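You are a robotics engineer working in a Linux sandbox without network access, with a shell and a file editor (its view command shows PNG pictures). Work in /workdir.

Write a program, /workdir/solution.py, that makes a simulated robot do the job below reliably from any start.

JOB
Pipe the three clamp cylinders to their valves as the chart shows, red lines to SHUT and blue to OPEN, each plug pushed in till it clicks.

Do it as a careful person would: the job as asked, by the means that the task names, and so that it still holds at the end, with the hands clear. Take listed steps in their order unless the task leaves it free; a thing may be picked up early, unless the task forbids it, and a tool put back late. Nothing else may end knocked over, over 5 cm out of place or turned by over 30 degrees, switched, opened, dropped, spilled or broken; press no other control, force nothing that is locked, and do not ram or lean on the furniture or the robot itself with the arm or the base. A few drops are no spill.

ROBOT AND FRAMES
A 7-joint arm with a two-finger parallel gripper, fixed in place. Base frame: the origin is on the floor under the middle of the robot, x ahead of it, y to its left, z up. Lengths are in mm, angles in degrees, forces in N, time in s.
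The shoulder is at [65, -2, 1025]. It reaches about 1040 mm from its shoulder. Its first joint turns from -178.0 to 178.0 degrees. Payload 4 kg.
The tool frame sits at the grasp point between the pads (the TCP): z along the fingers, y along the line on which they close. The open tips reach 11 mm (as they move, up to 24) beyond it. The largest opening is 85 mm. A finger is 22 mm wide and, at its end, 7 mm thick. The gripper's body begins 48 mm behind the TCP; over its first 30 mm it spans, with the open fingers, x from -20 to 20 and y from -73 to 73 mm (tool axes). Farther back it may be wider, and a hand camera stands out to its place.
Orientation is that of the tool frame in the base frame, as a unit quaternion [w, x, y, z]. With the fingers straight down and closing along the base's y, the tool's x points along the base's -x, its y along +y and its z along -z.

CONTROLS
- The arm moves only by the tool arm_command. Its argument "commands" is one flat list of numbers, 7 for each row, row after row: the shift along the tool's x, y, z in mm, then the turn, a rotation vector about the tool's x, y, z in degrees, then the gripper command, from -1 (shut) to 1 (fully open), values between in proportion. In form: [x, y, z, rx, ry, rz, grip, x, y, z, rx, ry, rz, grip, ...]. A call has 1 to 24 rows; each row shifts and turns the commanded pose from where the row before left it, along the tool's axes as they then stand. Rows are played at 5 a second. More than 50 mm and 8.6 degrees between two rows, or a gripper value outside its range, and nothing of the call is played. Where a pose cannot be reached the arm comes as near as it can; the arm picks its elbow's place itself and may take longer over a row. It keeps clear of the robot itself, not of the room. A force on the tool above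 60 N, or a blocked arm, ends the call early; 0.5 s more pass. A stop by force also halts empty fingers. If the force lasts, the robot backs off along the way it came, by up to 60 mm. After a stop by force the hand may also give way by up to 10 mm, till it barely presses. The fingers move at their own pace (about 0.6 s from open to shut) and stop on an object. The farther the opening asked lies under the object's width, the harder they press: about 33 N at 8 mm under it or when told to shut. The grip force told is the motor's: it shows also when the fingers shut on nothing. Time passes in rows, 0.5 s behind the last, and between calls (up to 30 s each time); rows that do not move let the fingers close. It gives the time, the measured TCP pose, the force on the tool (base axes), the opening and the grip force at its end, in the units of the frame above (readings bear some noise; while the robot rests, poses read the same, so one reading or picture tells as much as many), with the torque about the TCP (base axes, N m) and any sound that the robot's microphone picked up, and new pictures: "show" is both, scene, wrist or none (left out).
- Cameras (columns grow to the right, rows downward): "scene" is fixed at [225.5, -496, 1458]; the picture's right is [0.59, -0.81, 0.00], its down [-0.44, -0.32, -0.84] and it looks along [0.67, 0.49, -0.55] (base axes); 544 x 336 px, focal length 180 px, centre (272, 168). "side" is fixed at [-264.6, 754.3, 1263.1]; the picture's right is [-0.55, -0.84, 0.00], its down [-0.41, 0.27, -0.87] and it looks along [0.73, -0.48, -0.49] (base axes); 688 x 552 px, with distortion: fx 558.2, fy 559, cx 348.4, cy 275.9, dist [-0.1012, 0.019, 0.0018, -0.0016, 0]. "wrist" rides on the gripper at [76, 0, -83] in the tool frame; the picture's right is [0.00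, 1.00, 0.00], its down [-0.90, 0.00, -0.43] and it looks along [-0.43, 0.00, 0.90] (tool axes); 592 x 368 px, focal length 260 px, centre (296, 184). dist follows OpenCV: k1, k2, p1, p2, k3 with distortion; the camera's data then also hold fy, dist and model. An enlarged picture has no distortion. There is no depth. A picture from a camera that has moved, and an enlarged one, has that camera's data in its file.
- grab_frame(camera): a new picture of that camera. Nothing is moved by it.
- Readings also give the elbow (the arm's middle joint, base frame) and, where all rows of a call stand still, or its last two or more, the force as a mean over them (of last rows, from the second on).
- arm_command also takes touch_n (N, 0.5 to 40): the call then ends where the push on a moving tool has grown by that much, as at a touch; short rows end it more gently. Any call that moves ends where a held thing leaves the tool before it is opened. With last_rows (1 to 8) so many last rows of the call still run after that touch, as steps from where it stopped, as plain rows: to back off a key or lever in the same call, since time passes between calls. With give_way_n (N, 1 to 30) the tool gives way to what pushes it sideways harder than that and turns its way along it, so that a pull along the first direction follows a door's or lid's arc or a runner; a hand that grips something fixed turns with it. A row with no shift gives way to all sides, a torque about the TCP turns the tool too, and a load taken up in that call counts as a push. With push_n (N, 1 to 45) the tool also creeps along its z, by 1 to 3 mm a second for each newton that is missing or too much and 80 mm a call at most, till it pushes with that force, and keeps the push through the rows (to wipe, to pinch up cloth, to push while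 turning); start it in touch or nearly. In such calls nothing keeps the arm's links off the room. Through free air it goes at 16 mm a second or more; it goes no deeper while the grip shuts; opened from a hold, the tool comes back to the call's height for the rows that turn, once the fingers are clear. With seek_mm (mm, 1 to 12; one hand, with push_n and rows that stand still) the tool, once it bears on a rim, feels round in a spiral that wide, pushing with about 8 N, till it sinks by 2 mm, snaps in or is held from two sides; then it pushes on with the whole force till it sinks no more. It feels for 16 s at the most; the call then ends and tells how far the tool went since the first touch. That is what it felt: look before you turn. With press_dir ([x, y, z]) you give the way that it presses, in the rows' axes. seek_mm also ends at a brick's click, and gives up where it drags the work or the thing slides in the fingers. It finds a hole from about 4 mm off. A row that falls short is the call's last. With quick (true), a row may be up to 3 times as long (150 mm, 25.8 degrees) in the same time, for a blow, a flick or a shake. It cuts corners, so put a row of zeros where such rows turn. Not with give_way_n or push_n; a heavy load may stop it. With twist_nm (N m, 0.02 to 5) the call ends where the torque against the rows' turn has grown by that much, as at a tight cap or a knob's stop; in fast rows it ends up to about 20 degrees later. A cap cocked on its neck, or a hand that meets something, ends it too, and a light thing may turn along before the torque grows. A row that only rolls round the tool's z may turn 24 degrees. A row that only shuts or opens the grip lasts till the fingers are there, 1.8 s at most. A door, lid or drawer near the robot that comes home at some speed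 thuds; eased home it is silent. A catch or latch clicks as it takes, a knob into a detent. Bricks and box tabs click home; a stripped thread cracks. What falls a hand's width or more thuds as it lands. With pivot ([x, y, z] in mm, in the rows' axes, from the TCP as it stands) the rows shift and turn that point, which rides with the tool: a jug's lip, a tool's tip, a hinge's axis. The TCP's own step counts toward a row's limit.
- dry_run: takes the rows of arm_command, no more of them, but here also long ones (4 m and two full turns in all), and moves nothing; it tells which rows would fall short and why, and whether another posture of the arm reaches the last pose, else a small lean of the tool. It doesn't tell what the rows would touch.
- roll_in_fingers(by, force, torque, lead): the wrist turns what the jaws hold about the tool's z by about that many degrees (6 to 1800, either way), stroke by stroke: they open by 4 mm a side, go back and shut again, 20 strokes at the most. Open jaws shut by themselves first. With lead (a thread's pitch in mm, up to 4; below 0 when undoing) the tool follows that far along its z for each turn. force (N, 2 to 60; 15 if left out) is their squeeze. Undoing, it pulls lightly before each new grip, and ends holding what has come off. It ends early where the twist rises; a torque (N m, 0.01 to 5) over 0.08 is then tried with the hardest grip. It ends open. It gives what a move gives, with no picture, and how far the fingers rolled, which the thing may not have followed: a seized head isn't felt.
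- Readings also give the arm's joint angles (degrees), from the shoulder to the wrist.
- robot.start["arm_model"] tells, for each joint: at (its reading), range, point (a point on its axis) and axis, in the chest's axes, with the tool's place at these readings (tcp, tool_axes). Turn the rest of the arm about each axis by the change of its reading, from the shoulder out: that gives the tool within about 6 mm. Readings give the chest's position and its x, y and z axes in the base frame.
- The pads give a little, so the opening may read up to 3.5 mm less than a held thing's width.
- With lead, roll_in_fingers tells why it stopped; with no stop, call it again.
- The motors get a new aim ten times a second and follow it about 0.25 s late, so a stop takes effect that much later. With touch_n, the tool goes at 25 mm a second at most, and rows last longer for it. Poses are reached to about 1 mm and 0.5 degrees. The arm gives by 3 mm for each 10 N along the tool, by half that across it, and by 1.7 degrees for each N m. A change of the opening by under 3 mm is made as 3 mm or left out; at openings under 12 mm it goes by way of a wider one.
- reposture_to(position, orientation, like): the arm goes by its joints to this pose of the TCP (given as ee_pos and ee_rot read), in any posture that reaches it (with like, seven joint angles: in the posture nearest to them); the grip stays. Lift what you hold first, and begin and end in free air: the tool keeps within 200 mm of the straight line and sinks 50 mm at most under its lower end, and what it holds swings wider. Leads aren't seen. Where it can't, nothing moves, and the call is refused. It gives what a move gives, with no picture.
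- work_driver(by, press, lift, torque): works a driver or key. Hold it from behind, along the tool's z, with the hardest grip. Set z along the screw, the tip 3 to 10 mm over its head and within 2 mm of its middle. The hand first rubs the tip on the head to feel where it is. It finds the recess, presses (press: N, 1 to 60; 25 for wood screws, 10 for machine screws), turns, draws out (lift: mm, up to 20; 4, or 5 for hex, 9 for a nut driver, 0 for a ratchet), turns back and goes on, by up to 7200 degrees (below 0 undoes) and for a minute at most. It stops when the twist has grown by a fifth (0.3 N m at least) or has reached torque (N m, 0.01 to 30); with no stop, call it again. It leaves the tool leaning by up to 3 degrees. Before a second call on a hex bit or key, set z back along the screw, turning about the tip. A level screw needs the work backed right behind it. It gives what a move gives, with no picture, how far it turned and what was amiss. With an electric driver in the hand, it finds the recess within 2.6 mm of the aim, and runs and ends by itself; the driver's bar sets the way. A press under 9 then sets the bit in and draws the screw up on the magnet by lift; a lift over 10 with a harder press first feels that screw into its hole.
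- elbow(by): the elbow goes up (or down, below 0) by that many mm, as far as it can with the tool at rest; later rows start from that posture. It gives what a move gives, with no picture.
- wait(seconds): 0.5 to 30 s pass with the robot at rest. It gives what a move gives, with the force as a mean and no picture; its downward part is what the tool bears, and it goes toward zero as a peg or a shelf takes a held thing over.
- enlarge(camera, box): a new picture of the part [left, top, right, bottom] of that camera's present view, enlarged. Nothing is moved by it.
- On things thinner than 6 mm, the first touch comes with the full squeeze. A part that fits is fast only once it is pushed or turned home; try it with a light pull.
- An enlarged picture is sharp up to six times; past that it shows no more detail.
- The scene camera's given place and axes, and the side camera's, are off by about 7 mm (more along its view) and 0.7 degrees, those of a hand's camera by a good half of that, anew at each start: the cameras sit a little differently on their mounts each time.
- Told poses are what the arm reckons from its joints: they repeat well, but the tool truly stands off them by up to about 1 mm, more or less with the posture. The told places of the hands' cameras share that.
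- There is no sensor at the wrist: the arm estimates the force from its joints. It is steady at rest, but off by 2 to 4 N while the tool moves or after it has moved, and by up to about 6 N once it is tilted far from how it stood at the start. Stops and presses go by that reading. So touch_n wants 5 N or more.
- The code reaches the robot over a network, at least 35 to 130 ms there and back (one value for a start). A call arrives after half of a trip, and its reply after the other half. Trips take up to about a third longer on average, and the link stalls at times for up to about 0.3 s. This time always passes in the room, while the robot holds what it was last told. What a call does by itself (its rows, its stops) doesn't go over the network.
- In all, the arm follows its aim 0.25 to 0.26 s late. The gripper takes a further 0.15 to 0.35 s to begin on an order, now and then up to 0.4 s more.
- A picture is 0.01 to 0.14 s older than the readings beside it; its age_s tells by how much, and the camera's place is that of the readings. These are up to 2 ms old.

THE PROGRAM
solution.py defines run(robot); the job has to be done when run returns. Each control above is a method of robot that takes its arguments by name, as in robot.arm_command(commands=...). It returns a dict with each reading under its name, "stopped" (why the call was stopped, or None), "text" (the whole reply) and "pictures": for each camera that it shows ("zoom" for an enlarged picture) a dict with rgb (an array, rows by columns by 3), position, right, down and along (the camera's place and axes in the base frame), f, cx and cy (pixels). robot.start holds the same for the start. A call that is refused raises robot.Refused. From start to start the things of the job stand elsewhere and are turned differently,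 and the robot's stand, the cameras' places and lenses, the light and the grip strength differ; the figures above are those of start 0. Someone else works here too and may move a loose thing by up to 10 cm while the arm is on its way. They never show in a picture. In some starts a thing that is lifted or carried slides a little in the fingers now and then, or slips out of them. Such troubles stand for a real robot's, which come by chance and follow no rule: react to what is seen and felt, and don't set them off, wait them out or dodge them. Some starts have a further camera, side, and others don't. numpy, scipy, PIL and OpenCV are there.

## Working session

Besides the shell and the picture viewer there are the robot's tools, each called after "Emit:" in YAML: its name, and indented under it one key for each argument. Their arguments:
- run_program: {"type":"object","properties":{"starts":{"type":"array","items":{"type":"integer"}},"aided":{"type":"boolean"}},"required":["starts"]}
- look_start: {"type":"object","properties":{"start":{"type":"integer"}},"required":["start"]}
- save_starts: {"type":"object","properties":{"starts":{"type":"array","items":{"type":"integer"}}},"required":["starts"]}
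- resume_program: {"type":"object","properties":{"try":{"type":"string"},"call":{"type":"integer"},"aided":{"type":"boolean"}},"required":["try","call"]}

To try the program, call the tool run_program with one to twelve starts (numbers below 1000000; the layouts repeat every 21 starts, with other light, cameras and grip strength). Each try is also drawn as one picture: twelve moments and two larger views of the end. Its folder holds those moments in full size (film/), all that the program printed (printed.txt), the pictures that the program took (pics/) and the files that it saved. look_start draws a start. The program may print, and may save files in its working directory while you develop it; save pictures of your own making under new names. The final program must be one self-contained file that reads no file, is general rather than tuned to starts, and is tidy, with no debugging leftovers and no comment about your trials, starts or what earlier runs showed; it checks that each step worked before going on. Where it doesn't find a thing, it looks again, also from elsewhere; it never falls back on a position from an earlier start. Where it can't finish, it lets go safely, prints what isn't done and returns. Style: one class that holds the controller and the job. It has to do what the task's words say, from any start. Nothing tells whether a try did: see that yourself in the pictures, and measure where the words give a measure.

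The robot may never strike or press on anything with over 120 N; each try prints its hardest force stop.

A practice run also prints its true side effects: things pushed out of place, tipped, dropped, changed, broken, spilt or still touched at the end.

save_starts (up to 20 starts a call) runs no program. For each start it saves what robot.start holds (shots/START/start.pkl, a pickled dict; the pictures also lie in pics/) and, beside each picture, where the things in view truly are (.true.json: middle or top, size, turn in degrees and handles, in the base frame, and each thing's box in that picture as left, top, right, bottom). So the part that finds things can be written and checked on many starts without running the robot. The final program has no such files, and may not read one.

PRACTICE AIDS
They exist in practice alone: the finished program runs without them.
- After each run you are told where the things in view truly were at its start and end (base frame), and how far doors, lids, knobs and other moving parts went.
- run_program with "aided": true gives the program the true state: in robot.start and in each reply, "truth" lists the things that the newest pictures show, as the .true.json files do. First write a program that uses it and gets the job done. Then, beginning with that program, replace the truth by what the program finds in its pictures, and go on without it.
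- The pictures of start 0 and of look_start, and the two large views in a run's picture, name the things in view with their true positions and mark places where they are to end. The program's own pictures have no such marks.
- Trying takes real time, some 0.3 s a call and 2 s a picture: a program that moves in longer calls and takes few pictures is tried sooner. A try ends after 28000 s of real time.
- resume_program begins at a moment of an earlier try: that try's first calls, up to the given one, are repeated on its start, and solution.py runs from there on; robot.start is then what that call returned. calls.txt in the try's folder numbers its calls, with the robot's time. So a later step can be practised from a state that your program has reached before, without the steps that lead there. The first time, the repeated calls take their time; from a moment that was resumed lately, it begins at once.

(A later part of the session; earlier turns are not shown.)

```bash
cd /workdir && cat dev/parts/00_head.py dev/parts/70_job.py
```

```text
"""Pipe three clamp cylinders to their valves with six push-in air lines.

The hand camera finds the twelve ports and is calibrated on them.  Then, again and again, the
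bench is surveyed from above, the lines are traced from plug to plug, and one plug is either
made free to be gripped or carried to its port and pushed in till its click is heard.

Lengths are in mm, angles in degrees, forces in N.  A heading is an angle about the upright.
"""
import re
from collections import Counter
from itertools import combinations
from types import SimpleNamespace as Record

import cv2
import numpy as np
from scipy.ndimage import map_coordinates
from scipy.optimize import least_squares
from scipy.spatial import cKDTree
from scipy.spatial.transform import Rotation

RED, BLUE, BRASS, EITHER = range(4)

# The chart, in the order in which the valve ports and the clamp ports stand from left to right.
CHART = (("1A", "clamp 1 SHUT", RED), ("1B", "clamp 1 OPEN", BLUE),
         ("2A", "clamp 2 SHUT", RED), ("2B", "clamp 2 OPEN", BLUE),
         ("3A", "clamp 3 SHUT", RED), ("3B", "clamp 3 OPEN", BLUE))

# The parts.
PORT_PITCH = 36.0       # between the ports of one block
PORT_HEIGHT = 40.0      # of a port's axis over the bench
COLLAR = 8.0            # a port's collar stands out this far from its block
PLUG_HALF = 24.0        # from a plug's middle to its nose, and to its tail
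PLUG_AXIS = 7.0         # height of a lying plug's axis
SEATED = 10.0           # a seated plug's middle is this far in front of the collar
HOME = 1.4              # a plug that seems to stand out by less than this is seated
DETENT = 4.0            # one that stands out by more has to click anew
BOOT = 9.7              # a plug's coloured boot begins this far behind its middle
HOSE_AXIS = 2.3         # height of a lying hose's axis
HOSE_LENGTH = 533.0
LINKS = 20              # of the chain that stands for a hose when a shift is planned
# Points along a plug that need room about them for a firm grip, and how much less each of them needs.
PLUG_SPINE = [[along, 0, 0] for along in (-24, -13, -2, 9, 22)]
SPINE_LEEWAY = [12, 0, 0, 0, 8]

# The hand.
FINGER_REACH = 23.5     # of the nearly shut fingers beyond the TCP
FINGER_HALF = 11.0
FINGER_THICK = 7.0
TILT = 15.0             # the fingers lean this far toward the nose of the plug they hold
CLEAR_ROWS = 222        # picture rows above the open fingers


def grip_of(opening, widths, tilt=0.0, lean=0.0, turn=0.0, tips=0.0, back=0.0):
    """A way to grip: the opening before and the widths that prove it; how the hand tilts along the thing,
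    leans away from the jig and is turned; how high its tips are and how far back from the thing's middle."""
    return Record(opening=opening, widths=widths, tilt=tilt, lean=lean, turn=turn, tips=tips, back=back)


# Only the firm grip can plug in.  The others shift a line: by a plug, over hoses or beside the jig, or by its hose.
FIRM = grip_of(23.0, (13.3, 17.0), tilt=TILT, back=3.2)
LOOSE_GRIPS = [grip_of(23.0, (11.0, 19.0), tips=4.8, turn=turn) for turn in (0, 180)] \
    + [grip_of(20.5, (9.0, 19.0), tilt=tilt, lean=lean, turn=turn, back=tilt / 5 * (1 if turn else -1))
       for tilt, lean in ((0, 14), (0, 21), (20, 0), (20, 14), (32, 0), (0, 27), (18, 21)) for turn in (0, 180)] \
    + [grip_of(20.5, (9.0, 19.0), tips=tips, turn=turn, back=back)
       for tips in (0.0, 4.8) for back in (-13.0, 17.0) for turn in (0, 180)]
PINCHES = [grip_of(14.0, (1.0, 7.0), tilt=tilt, turn=turn) for tilt in (8, 20) for turn in (0, 180)]
# Hoses that leave no hold on a plug are swept off it with the shut fingers.
SWEEPS = [grip_of(0.0, None, tips=1.2, turn=turn) for turn in (0, 180)]

SNAG = 9.0              # a pull that tells that a line is caught
SURE = 10.0             # the least margin by which two plugs count as ends of one line

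# Camera places for a survey: right of the first port, beyond the collars, over the bench.
SURVEY_STATIONS = ((245, -145, 455), (330, -170, 500), (130, -170, 500), (245, -110, 560))

UP = np.array([0.0, 0.0, 1.0])
# The axis of a firmly held plug and the tip of its nose, in the tool's frame.
HELD_AXIS = np.array([np.cos(np.radians(TILT)), 0.0, np.sin(np.radians(TILT))])
HELD_NOSE = np.array([-0.4, 0.0, 20.4]) + (PLUG_HALF + FIRM.back) * HELD_AXIS


def unit(vector):
    return vector / np.linalg.norm(vector)


def wrap(angle):
    return (angle + 180.0) % 360.0 - 180.0


def ahead(heading):
    return np.array([np.cos(np.radians(heading)), np.sin(np.radians(heading)), 0.0])


def heading_of(vector):
    return float(np.degrees(np.arctan2(vector[1], vector[0])))


def tool_axes(heading, tilt):
    """Tool axes as columns: the camera toward the heading, the fingers leaning that way."""
    cos, sin = np.cos(np.radians(tilt)), np.sin(np.radians(tilt))
    x, z = ahead(heading) * cos + UP * sin, ahead(heading) * sin - UP * cos
    return np.column_stack([x, np.cross(z, x), z])


def grid(*values):
    """All combinations of the values, as rows."""
    return np.stack(np.meshgrid(*values, indexing="ij"), -1).reshape(-1, len(values)).astype(float)


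def placed(points, poses):
    """Points of a thing's own frame (ahead, left, up) for each (x, y, z, heading) pose of the thing."""
    poses = np.asarray(poses)[..., None, :]
    cos, sin = np.cos(np.radians(poses[..., 3])), np.sin(np.radians(poses[..., 3]))
    along, left, up = np.asarray(points, float).T
    return poses[..., :3] + np.stack(np.broadcast_arrays(along * cos - left * sin, along * sin + left * cos, up), -1)


def relative(points, pose):
    """Points as (ahead, left) of an (x, y, z, heading) pose."""
    return (points - pose[:3]) @ np.column_stack([ahead(pose[3]), ahead(pose[3] + 90)])


def disc(radius):
    return cv2.getStructuringElement(cv2.MORPH_ELLIPSE, (2 * radius + 1, 2 * radius + 1))


def sample(image, points):
    """Values of an image at (column, row) points, zero outside it."""
    return map_coordinates(image, [points[..., 1], points[..., 0]], order=1)


def tints(rgb, bench):
    """How red, blue, brassy and red or blue in any mix each pixel is (0 to 1), the bench being grey."""
    image = cv2.GaussianBlur(rgb.astype(np.float32), (0, 0), 0.6) * np.float32(bench.mean() / bench)
    r, g, b = np.moveaxis(image, 2, 0)
    total = r + g + b + 30
    red = (r - g - np.abs(g - b)) / total
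    blue = (b - r) / total
    brass = (g - b - 1.5 * np.maximum(0, r - g - 0.9 * (g - b))) / total
    either = (np.maximum(r, b) - g) / total
    floors, spans = np.float32([[0.03, 0.13, 0.02, 0.06], [0.2, 0.2, 0.12, 0.07]])
    return np.clip((np.dstack([red, blue, brass, either]) - floors) / spans, 0, 1)


    # ------------------------------------------------------------------ the job

    def hooking(self, scene, line, plug, port):
        """How far a line that lies under the piped ones would be hooked round them by taking a plug to a port."""
        spots, widths = self.in_jig(self.ports)[:, 0], [0.0]
        for pair, loop in scene.loops.items():
            inside = [cv2.pointPolygonTest(np.float32(loop.path[:, :2]), (float(x), float(y)), False) > 0
                      for x, y, _ in (plug.pose[:3], *line.path[::4])]
            if pair < port < pair + 6 and any(inside) and not inside[0]:
                widths.append(40 + abs(spots[port] - spots[pair + 6 * (port > 5)]))
        return max(widths)

    def port_for(self, scene, line, plug, mate):
        """The port for a loose line's first plug that drags, hooks and covers the least, with a price."""
        side = 6 * (self.in_jig(plug.pose[:3])[0] > self.in_jig(mate.pose[:3])[0])
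        others = np.array([other.pose[:3] for other in scene.plugs if other is not plug and other is not mate])
        angles, choices = np.linspace(0, np.pi, 60)[:, None], []
        for pair, (_, _, colour) in enumerate(CHART):
            if colour == plug.colour and not {pair, pair + 6} & self.plugged:
                half = (self.ports[pair + 6] - self.ports[pair]) / 2
                depth = np.sqrt(2 * (HOSE_LENGTH / np.pi) ** 2 - half @ half)
                loop = self.ports[pair] + half * (1 - np.cos(angles)) \
                    - ahead(self.heading) * (30 + depth * np.sin(angles))
                gaps = cKDTree(loop[:, :2]).query(others.reshape(-1, 3)[:, :2])[0]
                slack = HOSE_LENGTH - np.linalg.norm(self.ports[pair + side] - mate.pose[:3])
                hooks = self.hooking(scene, line, plug, pair + side) \
                    + 0.2 * self.hooking(scene, line, mate, pair + 6 - side)
                skipped = np.ptp([pair, *scene.loops]) - len(scene.loops)
                choices.append((np.maximum(50 - gaps, 0).sum() + max(-0.3 * slack, 0.15 * (slack - 90), 0)
                                + hooks + 12 * skipped, pair + side))
        return min(choices, default=(0.0, None))

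    def under_ports(self, plug):
        """Whether a plug lies so near the ports that plugs in them would shut it in."""
        right, forward, _ = self.in_jig(plug.pose[:3])
        return forward > -55 and -50 < right < self.in_jig(self.ports[11])[0] + 50

    def moves_made_for(self, plug):
        return sum(np.linalg.norm((pose - plug.pose)[:2]) < 40 for pose in self.given_up)

    def tasks_in(self, scene):
        """What may be done next: first finish a line, then begin an easy one, the nearer the jig the sooner.

        A task is a line, seen from the plug that is to go to a port, with a firm hold on it if there is one.
        """
        firm = {id(plug): self.hold_on(scene, plug, [FIRM]) for plug in scene.plugs}
        begun = {CHART[port % 6][2] for port in self.plugged if (port + 6) % 12 not in self.plugged}
        tasks = []
        for line in scene.lines:
            for (plug, mate), path in ((line.ends, line.path), (line.ends[::-1], line.path[::-1])):
                if plug.port is not None or (mate.port is None and line.margin == 0 and plug.score < 1.2):
                    continue
                hold = firm.get(id(plug)) if line.margin > SURE or plug.colour not in begun else None
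                if mate.port is not None:
                    price, port = -1000.0, (mate.port + 6) % 12
                else:
                    price, port = self.port_for(scene, line, plug, mate)
                    price += 500 * (plug.colour in begun) + 300 * (line.margin == 0)
                    if firm.get(id(mate)) is None:
                        price += 20 if hold is None or self.hold_on(scene, mate, LOOSE_GRIPS) else 220
                if hold is None:
                    price += 60 + 150 * max(0, self.moves_made_for(plug) - 2)
                price -= 150 * self.under_ports(plug) + 60 * self.under_ports(mate) + self.in_jig(path)[:, 1].mean()
                if port is not None:
                    tasks.append(Record(ends=(plug, mate), path=path, port=port, hold=hold, price=price))
        return sorted(tasks, key=lambda task: task.price)

    def move_for(self, scene, task, hard_pressed):
        """A move that should free a task's plug, or None.  Only when hard pressed may it be a doubtful one."""
        planners = self.clearing_move, self.sweeping_move
        if hard_pressed:
            moves = self.freeing_move(scene, task, 0.0), *(plan(scene, task) for plan in planners)
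            return max(filter(None, moves), key=lambda move: move.worth, default=None)
        move = self.freeing_move(scene, task, 22.0)
        if move is None and task.ends[1].port is not None:
            return planners[self.moves_made_for(task.ends[0]) % 2](scene, task)
        return move

    def work_on(self, scene):
        """Plug one plug in, or make room to grip one; False if nothing can be tried."""
        tasks = self.tasks_in(scene)
        for hard_pressed in (False, True):
            for task in tasks:
                if task.hold is not None:
                    self.plug_in(scene, task)
                    return True
                plug, move = task.ends[0], self.move_for(scene, task, hard_pressed)
                if move is not None:
                    moved = self.sweep(move) if move.hold.grip in SWEEPS else self.shift_line(scene, move)
                    if moved:
                        self.given_up.append(plug.pose)
                        self.labels.append((Record(colour=plug.colour, pose=move.rest), self.label_of(plug)))
                    return True
        return False

    def prepare(self):
        """Find and measure the jig, the bench and the part of it on which the lines lie."""
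        self.find_jig()
        self.measure_ports()
        for station in range(len(SURVEY_STATIONS)):
            scene = self.survey(station)
            ends = [end for line in scene.lines if line.margin > SURE for end in line.ends] if scene else []
            if len(ends) >= 6:
                spots = self.in_jig(np.vstack([self.ports, *(end.pose[:3] for end in ends)]))[:, :2]
                self.work_area = spots.min(0) - [5, 0], spots.max(0) + [60, 50]
                self.feel_bench(scene)
                return
        raise RuntimeError("the lines were not found")

    def pipe(self):
        """Work until all twelve plugs are in and a last round has shown each of them to be home."""
        idle = 0
        for _ in range(100):
            scene = self.survey(idle)
            lost = [port for port in scene.emptied if self.inspections[port] < 2] if scene else []
            for port in lost:
                self.inspections[port] += 1
                self.inspect(port)
            if lost:
                continue
            if len(self.plugged) == 12:
                for port in range(12):
                    self.inspect(port)
                if len(self.plugged) == 12:
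                    return
            elif scene is not None and self.work_on(scene):
                idle = 0
                self.rise()
            else:
                idle += 1
                self.mishaps = self.mishaps[:-1] if idle < len(SURVEY_STATIONS) else []
                if idle > 2 * len(SURVEY_STATIONS):
                    raise RuntimeError("no plug that is left can be seen and gripped")
        raise RuntimeError("too many tries failed")

    def withdraw(self):
        """Put down whatever is still held and take the hand well clear."""
        if self.holding():
            self.shift(UP * (self.bench + FINGER_REACH + 6 - self.position[2]), step=5, touch_n=7)
            self.set_opening(FIRM.opening)
        self.rise(300.0)

    def run(self):
        try:
            self.prepare()
            self.pipe()
        except Exception as reason:
            print(f"Stopped: {reason}.")
        self.withdraw()
        for port, (valve, clamp, _) in enumerate(CHART):
            if not {port, port + 6} <= self.latched:
                print(f"Not done: {valve} to {clamp}.")


def run(robot):
    PipingJob(robot).run()
```

```bash
cd /workdir && cat dev/parts/40_lines.py dev/parts/50_plan.py
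```

```text
    # ------------------------------------------------------------------ plugs and hoses

    def plug_scores(self, view, colour, poses):
        """How well a plug, seen from above, fits at each pose: a coloured boot, a grey body, a brass nose."""
        def mean(tint, along, left, up):
            return self.read(view, tint, placed(grid(along, left, [up]), poses)).mean(-1)

        boot, covered = ((mean(tint, np.arange(-22, -10, 1.5), [-3, 0, 3], 5)
                          + mean(tint, [-17, -14, -11], [-5.5, 5.5], 2)) / 2 for tint in (colour, EITHER))
        nose = mean(BRASS, np.arange(12, 24, 1.5), [-2.2, 0, 2.2], 2)
        hidden = np.minimum(4 * nose, 1) * np.clip(covered - boot - 0.05, 0, boot)
        body = mean(colour, [-9.3, -8, -6, -3, 0, 3, 6], [-4, 0, 4], 6)
        by_boot = mean(colour, [-22, -19, -16, -13], [-8.5, 8.5], 0)
        by_nose = mean(BRASS, [12, 15, 18, 21], [-5, 5], 0) + mean(BRASS, [25, 26.5, 28], [-2, 0, 2], 0)
        return boot * (1 + nose) + hidden - 0.8 * body - 0.3 * by_boot - 0.4 * by_nose

    def fit_plug(self, view, colour, pose, spans):
        """The best fitting plug about a pose, sought within ever smaller spans."""
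        for span in spans:
            steps = np.linspace(-span, span, 5)
            poses = pose + grid(steps, steps, [0], 3 * steps)
            scores = self.plug_scores(view, colour, poses)
            pose = poses[np.argmax(scores)]
        return Record(colour=colour, pose=pose, score=scores.max(), port=None)

    def plugs_in(self, view):
        """The plugs that lie on the bench in a view, the surest first."""
        level = self.bench + PLUG_AXIS
        per_mm = view.f / (view.place[2] - level)
        fits = []
        for tint, blur, least, behind in ((RED, 3.5, 0.6, -16.0), (BLUE, 3.5, 0.6, -16.0), (BRASS, 2.0, 0.15, 17.0)):
            image = cv2.GaussianBlur(view.tints[..., tint], (0, 0), blur * per_mm)
            peaks = (image > least) & (image >= cv2.dilate(image, disc(int(5 * per_mm))))
            _, _, _, middles = cv2.connectedComponentsWithStats(peaks.astype(np.uint8))
            for spot in self.on_level(view, middles[1:], level):
                right, forward, _ = self.in_jig(spot)
                if not (-450 < right < 1000 and -480 < forward < 120):
                    continue
                poses = np.array([[*(spot - ahead(heading) * behind), heading] for heading in range(0, 360, 8)])
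                for colour in (RED, BLUE) if tint == BRASS else (tint,):
                    scores = self.plug_scores(view, colour, poses)
                    if scores.max() > 0.4:
                        fits.append(self.fit_plug(view, colour, poses[np.argmax(scores)], (3, 1.2)))
        plugs, parts = [], [[-16, 0, 0], [17, 0, 0]]
        for plug in sorted(fits, key=lambda fit: -fit.score):
            if plug.score > 0.8 and not self.is_on_jig(view, plug) and all(
                    np.all(np.linalg.norm(placed(parts, other.pose) - placed(parts, plug.pose), axis=1) > (10, 6))
                    for other in plugs):
                plugs.append(plug)
        return plugs

    def in_jig(self, points):
        """Points as (right of the first port, beyond the collars' faces, over the bench)."""
        axes = np.column_stack([ahead(self.heading - 90), ahead(self.heading), UP])
        return (points - self.ports[0]) @ axes + UP * PORT_HEIGHT

    def trace(self, view, plug, others, taken=()):
        """Follow a plug's hose in all the ways it may run, rather not along paths that are taken;
        give the cost and the path to each other plug, and last to wherever it seems to end."""
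        def rooted(end):
            """How strictly a hose keeps the heading of its plug."""
            return 0.55 if end.port is None else 1.3

        level, step = self.bench + HOSE_AXIS, 5.0
        own = np.minimum(cv2.GaussianBlur(view.tints[..., plug.colour], (0, 0), 0.8) / 0.85, 1.0)
        most = cv2.polylines(np.ones_like(own), [np.int32(self.project(view, path) + 0.5) for path in taken],
                             False, 0.65, int(5.5 * view.f / (view.place[2] - level)))
        cover = cv2.dilate(view.tints[..., 1 - plug.colour], disc(2))
        toll = 2.5 * (1 - np.maximum(np.minimum(own, most), 0.6 * cover)) ** 2
        tails = self.on_level(view, self.project(view, placed([[-PLUG_HALF, 0, 0]], [p.pose for p in (plug, *others)])),
                              level)[:, 0]
        bends = np.array([0, 4, -4, 10, -10, 18, -18, 30, -30])
        points, headings, costs = tails[:1], np.array([plug.pose[3] + 180.0]), np.zeros(1)
        history, best = [(points, np.zeros(1, int))], [(np.inf, 0, 0)] * len(others)
        for count in range(1, int((HOSE_LENGTH + 70) / step)):
            parents = np.repeat(np.arange(len(points)), len(bends))
            headings = (headings[:, None] + bends).ravel()
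            costs = (costs[:, None] + (bends / 18.0) ** 2 * (1 if count > 2 else rooted(plug) ** 2)).ravel()
            stride = step * np.column_stack([np.cos(np.radians(headings)), np.sin(np.radians(headings)), 0 * headings])
            points = points[parents] + stride
            for spot in (points, points - stride / 2):
                costs = costs + (2.5 - sample(2.5 - toll, self.project(view, spot))) / 2
            order = np.argsort(costs)
            cells = np.round(np.column_stack([points[order, :2] / 1.5, headings[order] % 360 / 8])) @ [1e6, 1e2, 1]
            order = order[np.sort(np.unique(cells, return_index=True)[1])]
            regions = np.round(points[order, :2] / 20) @ [1e3, 1]
            by_region = np.argsort(regions, kind="stable")
            rank = np.arange(len(order)) - np.searchsorted(regions[by_region], regions[by_region])
            order = order[np.sort(by_region[rank < 30])][:450]
            points, headings, costs = points[order], headings[order], costs[order]
            history.append((points, parents[order]))
            if count == int(HOSE_LENGTH / step):
                free_end = costs[0], count, 0
            for index, (other, tail) in enumerate(zip(others, tails[1:])):
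                gaps = np.linalg.norm(tail - points, axis=1)
                slack = 4.0 if plug.port is None and other.port is None else 14.0
                excess = np.abs(count * step + gaps - HOSE_LENGTH) / slack
                totals = costs + np.minimum(excess ** 2 / 2, 2 * excess) + (np.maximum(gaps - 4, 0) / 2) ** 2 \
                    + (wrap(headings - other.pose[3]) * rooted(other) / 19) ** 2
                if totals.min() < best[index][0]:
                    best[index] = totals.min(), count, int(np.argmin(totals))
        found = []
        for (cost, count, index), path in zip([*best, free_end], [*([tail] for tail in tails[1:]), []]):
            for points, parents in history[count::-1]:
                path.append(points[index])
                index = parents[index]
            found.append((min(cost, 150.0), np.array(path[::-1])))
        return found

    def seated_plug(self, port):
        pose = np.array([*(self.ports[port] - ahead(self.heading) * SEATED), self.heading])
        return Record(colour=CHART[port % 6][2], pose=pose, port=port)

    def is_on_jig(self, view, plug):
        """Whether a plug that seems to lie on the bench is made of a seated plug's boot or of a collar."""
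        boot, nose = self.project(view, placed([[-16, 0, 0], [17, 0, 0]], plug.pose))
        parts = [(boot, placed([[-16, 0, 0]], self.seated_plug(port).pose)[0]) for port in self.plugged] \
            + [(nose, port + ahead(self.heading) * COLLAR / 2) for port in self.ports]
        return any(np.linalg.norm(self.project(view, part) - seen) < 11 * view.f / np.linalg.norm(part - view.place)
                   for seen, part in parts)

    def label_of(self, plug):
        """The label of the plug that was last seen in the same place, or None."""
        return next((label for known, label in self.labels if known.colour == plug.colour
                     and np.linalg.norm((known.pose - plug.pose)[:3]) < 15
                     and abs(wrap(known.pose[3] - plug.pose[3])) < 25), None)

    def lines_in(self, view, ends, single, taken):
        """Pair the ends of one colour, leaving one single at a price.

        A line's margin tells how much worse the best pairing without it is.  A single end gets
        a hidden mate, where its hose seems to stop.
        """
        traces, labels = {}, [self.label_of(end) for end in ends]
        for i, end in enumerate(ends):
            rest = [k for k in range(len(ends)) if k != i]
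            traces.update(zip([(i, k) for k in (*rest, i)], self.trace(view, end, [ends[k] for k in rest], taken)))

        def price(a, b):
            memory = 0 if None in (labels[a], labels[b]) else -8 if labels[a] is labels[b] else 8
            return min(traces[a, b][0], traces[b, a][0]) + memory

        def pairings(rest):
            if not rest:
                yield 0.0, ()
                return
            first, others = rest[0], rest[1:]
            for cost, pairs in pairings(others):
                yield cost + single, (*pairs, (first, first))
            for other in others:
                if ends[first].port is None or ends[other].port is None:
                    for cost, pairs in pairings([k for k in others if k != other]):
                        yield cost + price(first, other), (*pairs, (first, other))

        ranked = sorted(pairings(list(range(len(ends)))))
        lines = []
        for pair in ranked[0][1]:
            a, b = min(pair, pair[::-1], key=lambda way: traces[way][0])
            path = traces[a, b][1]
            if a == b:
                way = unit(path[-1] - path[-4])
                mate, margin = Record(colour=ends[a].colour, port=None, score=0.0,
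                                      pose=np.array([*(path[-1] + way * PLUG_HALF), heading_of(way)])), 0.0
            else:
                mate, margin = ends[b], next(cost for cost, pairs in ranked if pair not in pairs) - ranked[0][0]
            label = object()
            ends[a].label, ends[b].label = (label, label) if margin > SURE else (labels[a], labels[b])
            lines.append(Record(ends=(ends[a], mate), path=path, margin=margin))
        return lines

    def loop_in(self, view, ends):
        """A piped line, traced from the end from which it shows better."""
        (cost, path), (back_cost, back_path) = (self.trace(view, a, [b])[0] for a, b in (ends, ends[::-1]))
        return Record(ends=ends, path=path if cost <= back_cost else back_path[::-1])

    def survey(self, station):
        """Look over the bench from above and find the lines that are not yet piped, or None."""
        right, forward, height = SURVEY_STATIONS[station % len(SURVEY_STATIONS)]
        place = self.ports[0] + ahead(self.heading - 90) * right + ahead(self.heading) * forward \
            + UP * (height - PORT_HEIGHT)
        if not self.fly(*self.camera_pose(place, self.heading), opening=85.0):
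            return None
        width, rows = self.lens.size[0], CLEAR_ROWS
        tile = rows * width / self.lens.size[1]
        return self.scene_in(self.joined(self.enlarged(np.array([0, 0]), np.array([tile, rows])),
                                         self.enlarged(np.array([width - tile, 0]), np.array([width, rows]))))

    def scene_in(self, view):
        """The loose plugs, the open lines, the loops of the piped ones and the ports that have lost their plugs."""
        scene, plugs, ends = Record(view=view, plugs=[], lines=[], hoses=self.hoses_in(view)), self.plugs_in(view), []
        seated = {port: self.seated_plug(port) for port in sorted(self.plugged)}
        scene.emptied = [port for port, plug in seated.items() if self.read(
            view, plug.colour, placed(grid([-19, -16, -13], [-2, 0, 2], [3]), plug.pose)).mean() < 0.4]
        scene.loops = {pair: self.loop_in(view, (seated[pair], seated[pair + 6]))
                       for pair in range(6) if {pair, pair + 6} <= self.plugged}
        for colour in (RED, BLUE):
            loops = [loop.path for pair, loop in scene.loops.items() if CHART[pair][2] == colour]
            halves = [plug for port, plug in seated.items() if plug.colour == colour and port % 6 not in scene.loops]
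            if len(loops) < 3:
                loose = [plug for plug in plugs if plug.colour == colour][:7 - 2 * len(loops) - len(halves)]
                scene.plugs += loose
                scene.lines += self.lines_in(view, halves + loose, 25.0 if len(loops) < 2 else 90.0, loops)
                ends += halves + loose
        self.labels = [(end, end.label) for end in ends]
        return scene

    def hoses_in(self, view):
        """The points of the bench that look covered by a hose or a boot."""
        stride = max(1, int(view.f / (view.place[2] - self.bench)))
        rows, columns = np.nonzero(view.tints[::stride, ::stride, :2].max(-1) > 0.5)
        return self.on_level(view, stride * np.column_stack([columns, rows]).astype(float), self.bench + HOSE_AXIS + 1)

    # ------------------------------------------------------------------ choosing grips

    def way_up(self, grip):
        """The direction in which the hand comes to a grip and leaves it."""
        return UP * np.cos(np.radians(grip.lean)) - ahead(self.heading) * np.sin(np.radians(grip.lean))

    def hand_pose(self, grip, pose):
        """The tool pose of a grip on something that lies at an (x, y, z, heading) pose."""
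        lean = Rotation.from_rotvec(ahead(self.heading - 90) * np.radians(grip.lean)).as_matrix()
        axes = lean @ tool_axes(pose[3] + grip.turn, grip.tilt)
        height = self.bench + grip.tips + np.abs(axes[2, :2]) @ [FINGER_HALF, grip.opening / 2 + FINGER_THICK]
        middle = pose[:3] - ahead(pose[3]) * grip.back + axes[:, 2] * (height - pose[2]) / axes[2, 2]
        return middle - axes[:, 2] * FINGER_REACH, axes

    def jig_gap(self, position, axes, opening):
        """The least distance between the hand and the jig, its chart and the plugs in it."""
        half = opening / 2
        outline = np.array([(-115, 45, 68), (-90, 40, 68), (-69, 20, 68), (-58, 20, 62), (-47, 20, half + 44),
                            (-37, 18, half + 38), (-27, 16, half + 32), (-20, 12, half + 13.5),
                            (12, FINGER_HALF, half + 13.5), (FINGER_REACH, FINGER_HALF, half + FINGER_THICK)])
        hand = np.vstack([grid([-x, 0, x], np.linspace(-y, y, 7), [z]) for z, x, y in (*outline, *spaced(outline, 20))]
                         + [grid([62, 82, 102], [-17, 0, 17], [-74, -115])])
        points = self.in_jig(position + hand @ axes.T)[:, None]
        spots = self.in_jig(self.ports)[:, 0]
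        boxes = [(spots[0] - 36, spots[5] + 36, COLLAR, 0, 72), (spots[0] - 10, spots[5] + 10, COLLAR + 8, 0, 100),
                 (spots[0] - 62, spots[5] + 62, COLLAR + 12, 0, 12), (spots[0] - 60, spots[11] + 60, 90, 0, 265)]
        for middle in (spots[6::2] + spots[7::2]) / 2:
            boxes += [(middle - 37, middle + 37, COLLAR, 0, 101), (middle - 16, middle + 16, COLLAR + 22, 0, 142)]
        boxes += [(spot - 10, spot + 10, -40 if port in self.plugged else 0, PORT_HEIGHT - 10, PORT_HEIGHT + 10)
                  for port, spot in enumerate(spots)]
        left, right, front, bottom, top = np.array(boxes).T
        outside = [np.maximum(left - points[..., 0], points[..., 0] - right), front - points[..., 1],
                   np.maximum(bottom - points[..., 2], points[..., 2] - top)]
        return np.linalg.norm(np.maximum(outside, 0), axis=0).min()

    def can_take(self, grip, pose, spare=1.0):
        """Whether the hand fits in beside the jig for a grip, the arm reaches it and it has not failed there."""
        position, axes = self.hand_pose(grip, pose)
        failures = sum(kind is grip and np.linalg.norm((place - pose)[:2]) < 12 for place, kind in self.mishaps)
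        return failures < (2 if grip is FIRM else 1) and all(
            self.jig_gap(place, axes, grip.opening) > spare and self.posture(place, axes) is not None
            for place in position + np.outer([0, 20, 60], self.way_up(grip)))

    def bodies(self, plugs, but=None):
        """Points that cover the lying plugs."""
        outline = np.vstack([grid(np.arange(-22, 11, 4), [-7, 0, 7], [0]), grid([14, 19, 24], [-3, 3], [0])])
        poses = [plug.pose for plug in plugs if plug is not but]
        return placed(outline, poses).reshape(-1, 3) if poses else np.zeros((0, 3))

    def without(self, view, hoses, plug):
        """Hose points of a view, less those that are a plug's own boot."""
        boot = grid(np.arange(-25, -8, 2), [0], [0])[:, None] + 6.75 * np.array(
            [[0, np.cos(angle), np.sin(angle)] for angle in np.radians(range(0, 360, 20))])
        pixels = self.project(view, placed(boot.reshape(-1, 3), plug.pose))
        outline = self.on_level(view, pixels, self.bench + HOSE_AXIS + 1)
        return hoses[cKDTree(outline).query(hoses)[0] > 2.6]

    def suits(self, grip, plug, view, hoses, bodies):
        """Whether a plug, among these hoses and other plugs, can be taken with a grip."""
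        def beside(points, extra):
            along, aside = relative(points, plug.pose).T
            return aside[(np.abs(along + grip.back) < 14) & (np.abs(aside) < grip.opening / 2 + 8 + extra)]

        alongs = np.arange(-22, 25)
        top = placed(np.column_stack([alongs, 0 * alongs, np.where(alongs > 10, 4.5, 7.5)]), plug.pose)
        crossings = alongs[np.maximum(self.read(view, 1 - plug.colour, top),
                                      self.read(view, plug.colour, top) * (alongs > -7)) > 0.5]
        if plug.score == 0 or len(beside(bodies, 1)) or np.any(np.abs(crossings + grip.back) < 12) \
                or (grip is FIRM and np.any(crossings > 0)):
            return False
        closing = self.hand_pose(grip, plug.pose)[1][:, 1]
        slope = closing[2] * (closing @ ahead(plug.pose[3] + 90))
        hoses, hose_top = self.without(view, hoses, plug), 2 * HOSE_AXIS
        if len(crossings):
            hose_top += 2 * PLUG_AXIS
            hoses = self.on_level(view, self.project(view, hoses), self.bench + 2 * PLUG_AXIS)
        asides = beside(hoses, 0)
        sides = np.sign(asides[np.abs(asides) > 4.5])
        tips = grip.tips + (grip.opening + FINGER_THICK) * np.maximum(sides * slope, 0)
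        return np.sum(tips < hose_top) < 4 and self.can_take(grip, plug.pose)

    def hold_on(self, scene, plug, grips):
        """A hold on a plug with the first of these grips that suits it, or None."""
        bodies = self.bodies(scene.plugs, plug)
        return next((Record(grip=grip, pose=plug.pose, plug=plug) for grip in grips
                     if self.suits(grip, plug, scene.view, scene.hoses, bodies)), None)

    def clutter_for(self, scene, line):
        """Points of all that lies on the bench, but for a line's hose and its first plug."""
        hoses = self.without(scene.view, scene.hoses, line.ends[0])
        return np.vstack([hoses[cKDTree(line.path[:, :2]).query(hoses[:, :2])[0] > 5.5],
                          self.bodies(scene.plugs, line.ends[0]),
                          *(other.path for other in (*scene.lines, *scene.loops.values())
                            if all(end is not line.ends[0] for end in other.ends))])

    def holds_along(self, scene, line, target):
        """The holds by which a line can be shifted near a plug, each with its link in the line's chain and a price."""
        for end, link in zip(line.ends, (0, LINKS + 1)):
            hold = self.hold_on(scene, end, LOOSE_GRIPS) if end.port is None else None
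            if hold is not None:
                yield hold, link, min(6.0, np.linalg.norm((end.pose - target.pose)[:2]) / 38)
        crowd, found = np.vstack([self.clutter_for(scene, line), self.bodies(scene.plugs)]), 0
        first, last = (2 if end.port is None else 6 for end in line.ends)
        path = spaced(line.path, 6 * LINKS + 1)
        distances = np.linalg.norm(path[:, :2] - target.pose[:2], axis=1)
        for link in sorted(range(first, LINKS + 2 - last), key=lambda link: distances[6 * link - 3]):
            index = 6 * link - 3
            pose = np.array([*path[index], heading_of(path[index - 2] - path[index + 2])])
            along, aside = np.abs(relative(crowd, pose)).T
            own_along, own_aside = np.abs(relative(path, pose)).T
            if np.any((along < 15) & (aside < 17)) or np.any((own_along < 13) & (own_aside > 3.5) & (own_aside < 18)):
                continue
            grip = next((grip for grip in PINCHES if self.can_take(grip, pose)), None)
            if grip is not None:
                yield Record(grip=grip, pose=pose, plug=None), link, 2 + distances[index] / 38
                found += 1
                if found == 4:
                    return

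    def outcomes(self, line, chain, link, pose, moves):
        """Where a line's chain comes to rest after one link, held at a pose, has made each of the moves."""
        fixed, held = np.zeros((2, len(chain)))
        drag = np.r_[3.0, 3.0, np.ones(len(chain) - 4), 3.0, 3.0]
        for end, way in zip(line.ends, (1, -1)):
            if end.port is not None:
                fixed[::way][:2], drag[::way][:5] = 1, 0.1
        held[link:link + 2] = 1
        lifted = np.where(np.abs(np.arange(len(chain)) - link - 0.5) < 2, 0.2, 1) * drag
        gripped = relative(np.column_stack([chain[link:link + 2], [0, 0]]), pose)
        chains = np.tile(chain, (len(moves), 1, 1))
        anchors = chains.copy()
        for part in np.linspace(0.2, 1, 5):
            anchors[:, link:link + 2] = placed(np.column_stack([gripped, [0, 0]]), pose + moves * part)[..., :2]
            chains = relax(chains, anchors, held + fixed, lifted)
        for _ in range(2):
            chains = relax(chains, anchors, fixed, drag)
        return chains

    def shifts_of(self, scene, line, target):
        """For each hold on a line near a plug: the moves it allows, the chains they leave and their prices."""
        noses = [placed([[10, 0, 0]], end.pose) for end in line.ends]
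        chain = np.vstack([noses[0], spaced(line.path, LINKS + 1), noses[1]])[:, :2]
        for hold, link, price in self.holds_along(scene, line, target):
            moves = np.array([[*(ahead(way + length) * length), turn] for way in range(0, 360, 15)
                              for length in (25, 40, 58, 80, 110, 150) for turn in (0, -20, 20)])
            for end, tail, links in zip(line.ends, chain[[1, -2]], (link - 0.5, LINKS + 0.5 - link)):
                if end.port is not None:
                    spans = np.linalg.norm((hold.pose + moves)[:, :2] - tail, axis=1)
                    moves = moves[spans < HOSE_LENGTH * links / LINKS - 30]
            if len(moves):
                chains = self.outcomes(line, chain, link, hold.pose, moves)
                travel = np.linalg.norm(chains - chain, axis=2)
                prices = price + 0.04 * travel[:, 0] + 0.12 * travel.mean(1) + 0.03 * np.abs(moves[:, 3]) \
                    + 4 * (self.bending(chains) - self.bending(chain))
                keep = self.straying(chains) < self.straying(chain) + 8
                yield hold, moves[keep], chains[keep], prices[keep]

    def first_feasible(self, moves, check=lambda move: True):
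        """The move of most worth whose hold can be put down where it is taken to, or None."""
        return next((move for move in sorted(moves, key=lambda move: -move.worth)
                     if check(move) and self.can_take(move.hold.grip, move.hold.pose + move.step)), None)

    def freeing_move(self, scene, task, least_room):
        """The least upsetting shift of a line after which its plug should lie free for a firm grip, or None."""
        plug, options = task.ends[0], []
        crowd = cKDTree(self.clutter_for(scene, task)[:, :2])
        failed = cKDTree([pose[:2] for pose in (*self.given_up, plug.pose)])
        for hold, moves, chains, prices in self.shifts_of(scene, task, plug):
            ways = chains[:, 0] - chains[:, 1]
            middles = chains[:, 1] + ways * PLUG_HALF / np.linalg.norm(ways, axis=1, keepdims=True)
            headings = np.degrees(np.arctan2(ways[:, 1], ways[:, 0]))
            rests = np.column_stack([middles, np.full(len(moves), self.bench + PLUG_AXIS), headings])
            gaps = crowd.query(placed(PLUG_SPINE, rests)[..., :2])[0] + SPINE_LEEWAY
            room = np.minimum(gaps.min(1), np.linalg.norm(chains[:, 4:] - rests[:, None, :2], axis=2).min(1) - 8)
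            worth = np.minimum(room, 31) - prices - 10 * (failed.query(rests[:, :2])[0] < 22)
            options += [Record(worth=worth[k], hold=hold, step=moves[k], rest=rests[k])
                        for k in np.flatnonzero(room > least_room)]
        return self.first_feasible(options, lambda move: self.can_take(FIRM, move.rest, 10.0))

    def clearing_move(self, scene, task):
        """The least upsetting shift that takes another line off a task's plug or out of its way, or None."""
        def room(points, plugs):
            spines = placed(PLUG_SPINE, [plug.pose for plug in plugs])
            gaps = np.linalg.norm(spines[:, :, None, :2] - points[:, :2], axis=-1).min(2) + SPINE_LEEWAY
            return np.minimum(gaps.min(1), 36)

        plug, options = task.ends[0], []
        for line in (*scene.lines, *scene.loops.values()):
            loose = [end for end in line.ends if end.port is None]
            plugs = [plug, *(other for other in scene.plugs if all(other is not end for end in (plug, *loose)))]
            before = room(np.vstack([line.path, self.bodies(loose)]), plugs)
            if before[0] > 21 or any(end is plug for end in line.ends):
                continue
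            for hold, moves, chains, prices in self.shifts_of(scene, line, plug):
                for move, chain, price in zip(moves, chains, prices):
                    after = room(spaced(chain, 80), plugs)
                    if after[0] > 27:
                        worth = after[0] - price - 0.5 * np.maximum(before - after, 0).sum()
                        options.append(Record(worth=worth, hold=hold, step=move, rest=plug.pose))
        return self.first_feasible(options)

    def sweeping_move(self, scene, task):
        """The stroke over a plug that best sweeps other hoses out of its way and draws none taut, or None."""
        def crowding(paths):
            gaps = np.linalg.norm(paths[:, :, None] - spine, axis=-1) + SPINE_LEEWAY
            return np.maximum(28 - gaps.min((1, 2)), 0)[others].sum()

        plug, lines, options = task.ends[0], (*scene.lines, *scene.loops.values()), []
        others = np.array([all(end is not plug for end in line.ends) for line in lines])
        piped = np.array([all(end.port is not None for end in line.ends) for line in lines])
        paths, spine = np.array([spaced(line.path, 107) for line in lines]), placed(PLUG_SPINE, plug.pose)
        fading = 3.0 * np.abs(np.arange(107) - np.arange(107)[:, None])
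        for offset, turn, length in grid([-12, 0, 12], range(0, 360, 15), [14, 26]):
            middle = np.r_[placed([[offset, 0, 0]], plug.pose)[0], plug.pose[3] + turn]
            way = np.r_[ahead(middle[3]), 0]
            along, aside = relative(self.bodies([plug]), middle).T
            past = along[np.abs(aside) < FINGER_HALF + 3].max() + FINGER_THICK + 3
            along, aside = np.moveaxis(relative(paths, middle), -1, 0)
            pushes = (past + length + FINGER_THICK - along) * ((np.abs(aside) < FINGER_HALF) & (along > -14))
            drawn = np.maximum(pushes[:, None] - fading, 0).max(-1)
            spans = np.linalg.norm(paths[:, [0, -1]] - (middle + way * (past + length))[:3], axis=2).sum(1)
            gain = crowding(paths) - crowding(paths + drawn[..., None] * way[:3])
            if gain > 4 and not np.any(piped & drawn.any(1) & (spans > HOSE_LENGTH - 70)):
                worth = min(gain, 30) - 0.15 * (past + length) - 0.3 * drawn[~others].max()
                options += [Record(worth=worth, hold=Record(grip=grip, pose=middle - way * 24 + [0, 0, 0, 90]),
                                   over=way[:3] * (24 + past), step=way * (24 + past + length), rest=plug.pose)
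                            for grip in SWEEPS]
        return self.first_feasible(options, lambda move: self.can_take(move.hold.grip, move.hold.pose))

    @staticmethod
    def bending(chains):
        """The sum of the squares of a chain's bends, in radians."""
        links = np.diff(chains, axis=-2)
        return np.sum(np.diff(np.unwrap(np.arctan2(links[..., 1], links[..., 0]))) ** 2, axis=-1)

    def straying(self, chains):
        """How far a chain reaches into the jig, or out of the part of the bench that is known to be there."""
        spots = (chains - self.ports[0, :2]) @ np.column_stack([ahead(self.heading - 90), ahead(self.heading)])[:2]
        width = self.in_jig(self.ports[11])[0]
        inside = np.minimum(spots[..., 1] + 5, width / 2 + 45 - np.abs(spots[..., 0] - width / 2))
        outside = np.maximum(self.work_area[0] - spots, spots - self.work_area[1]).max(-1)
        return np.maximum(np.maximum(inside, outside), 0).max(-1)
```

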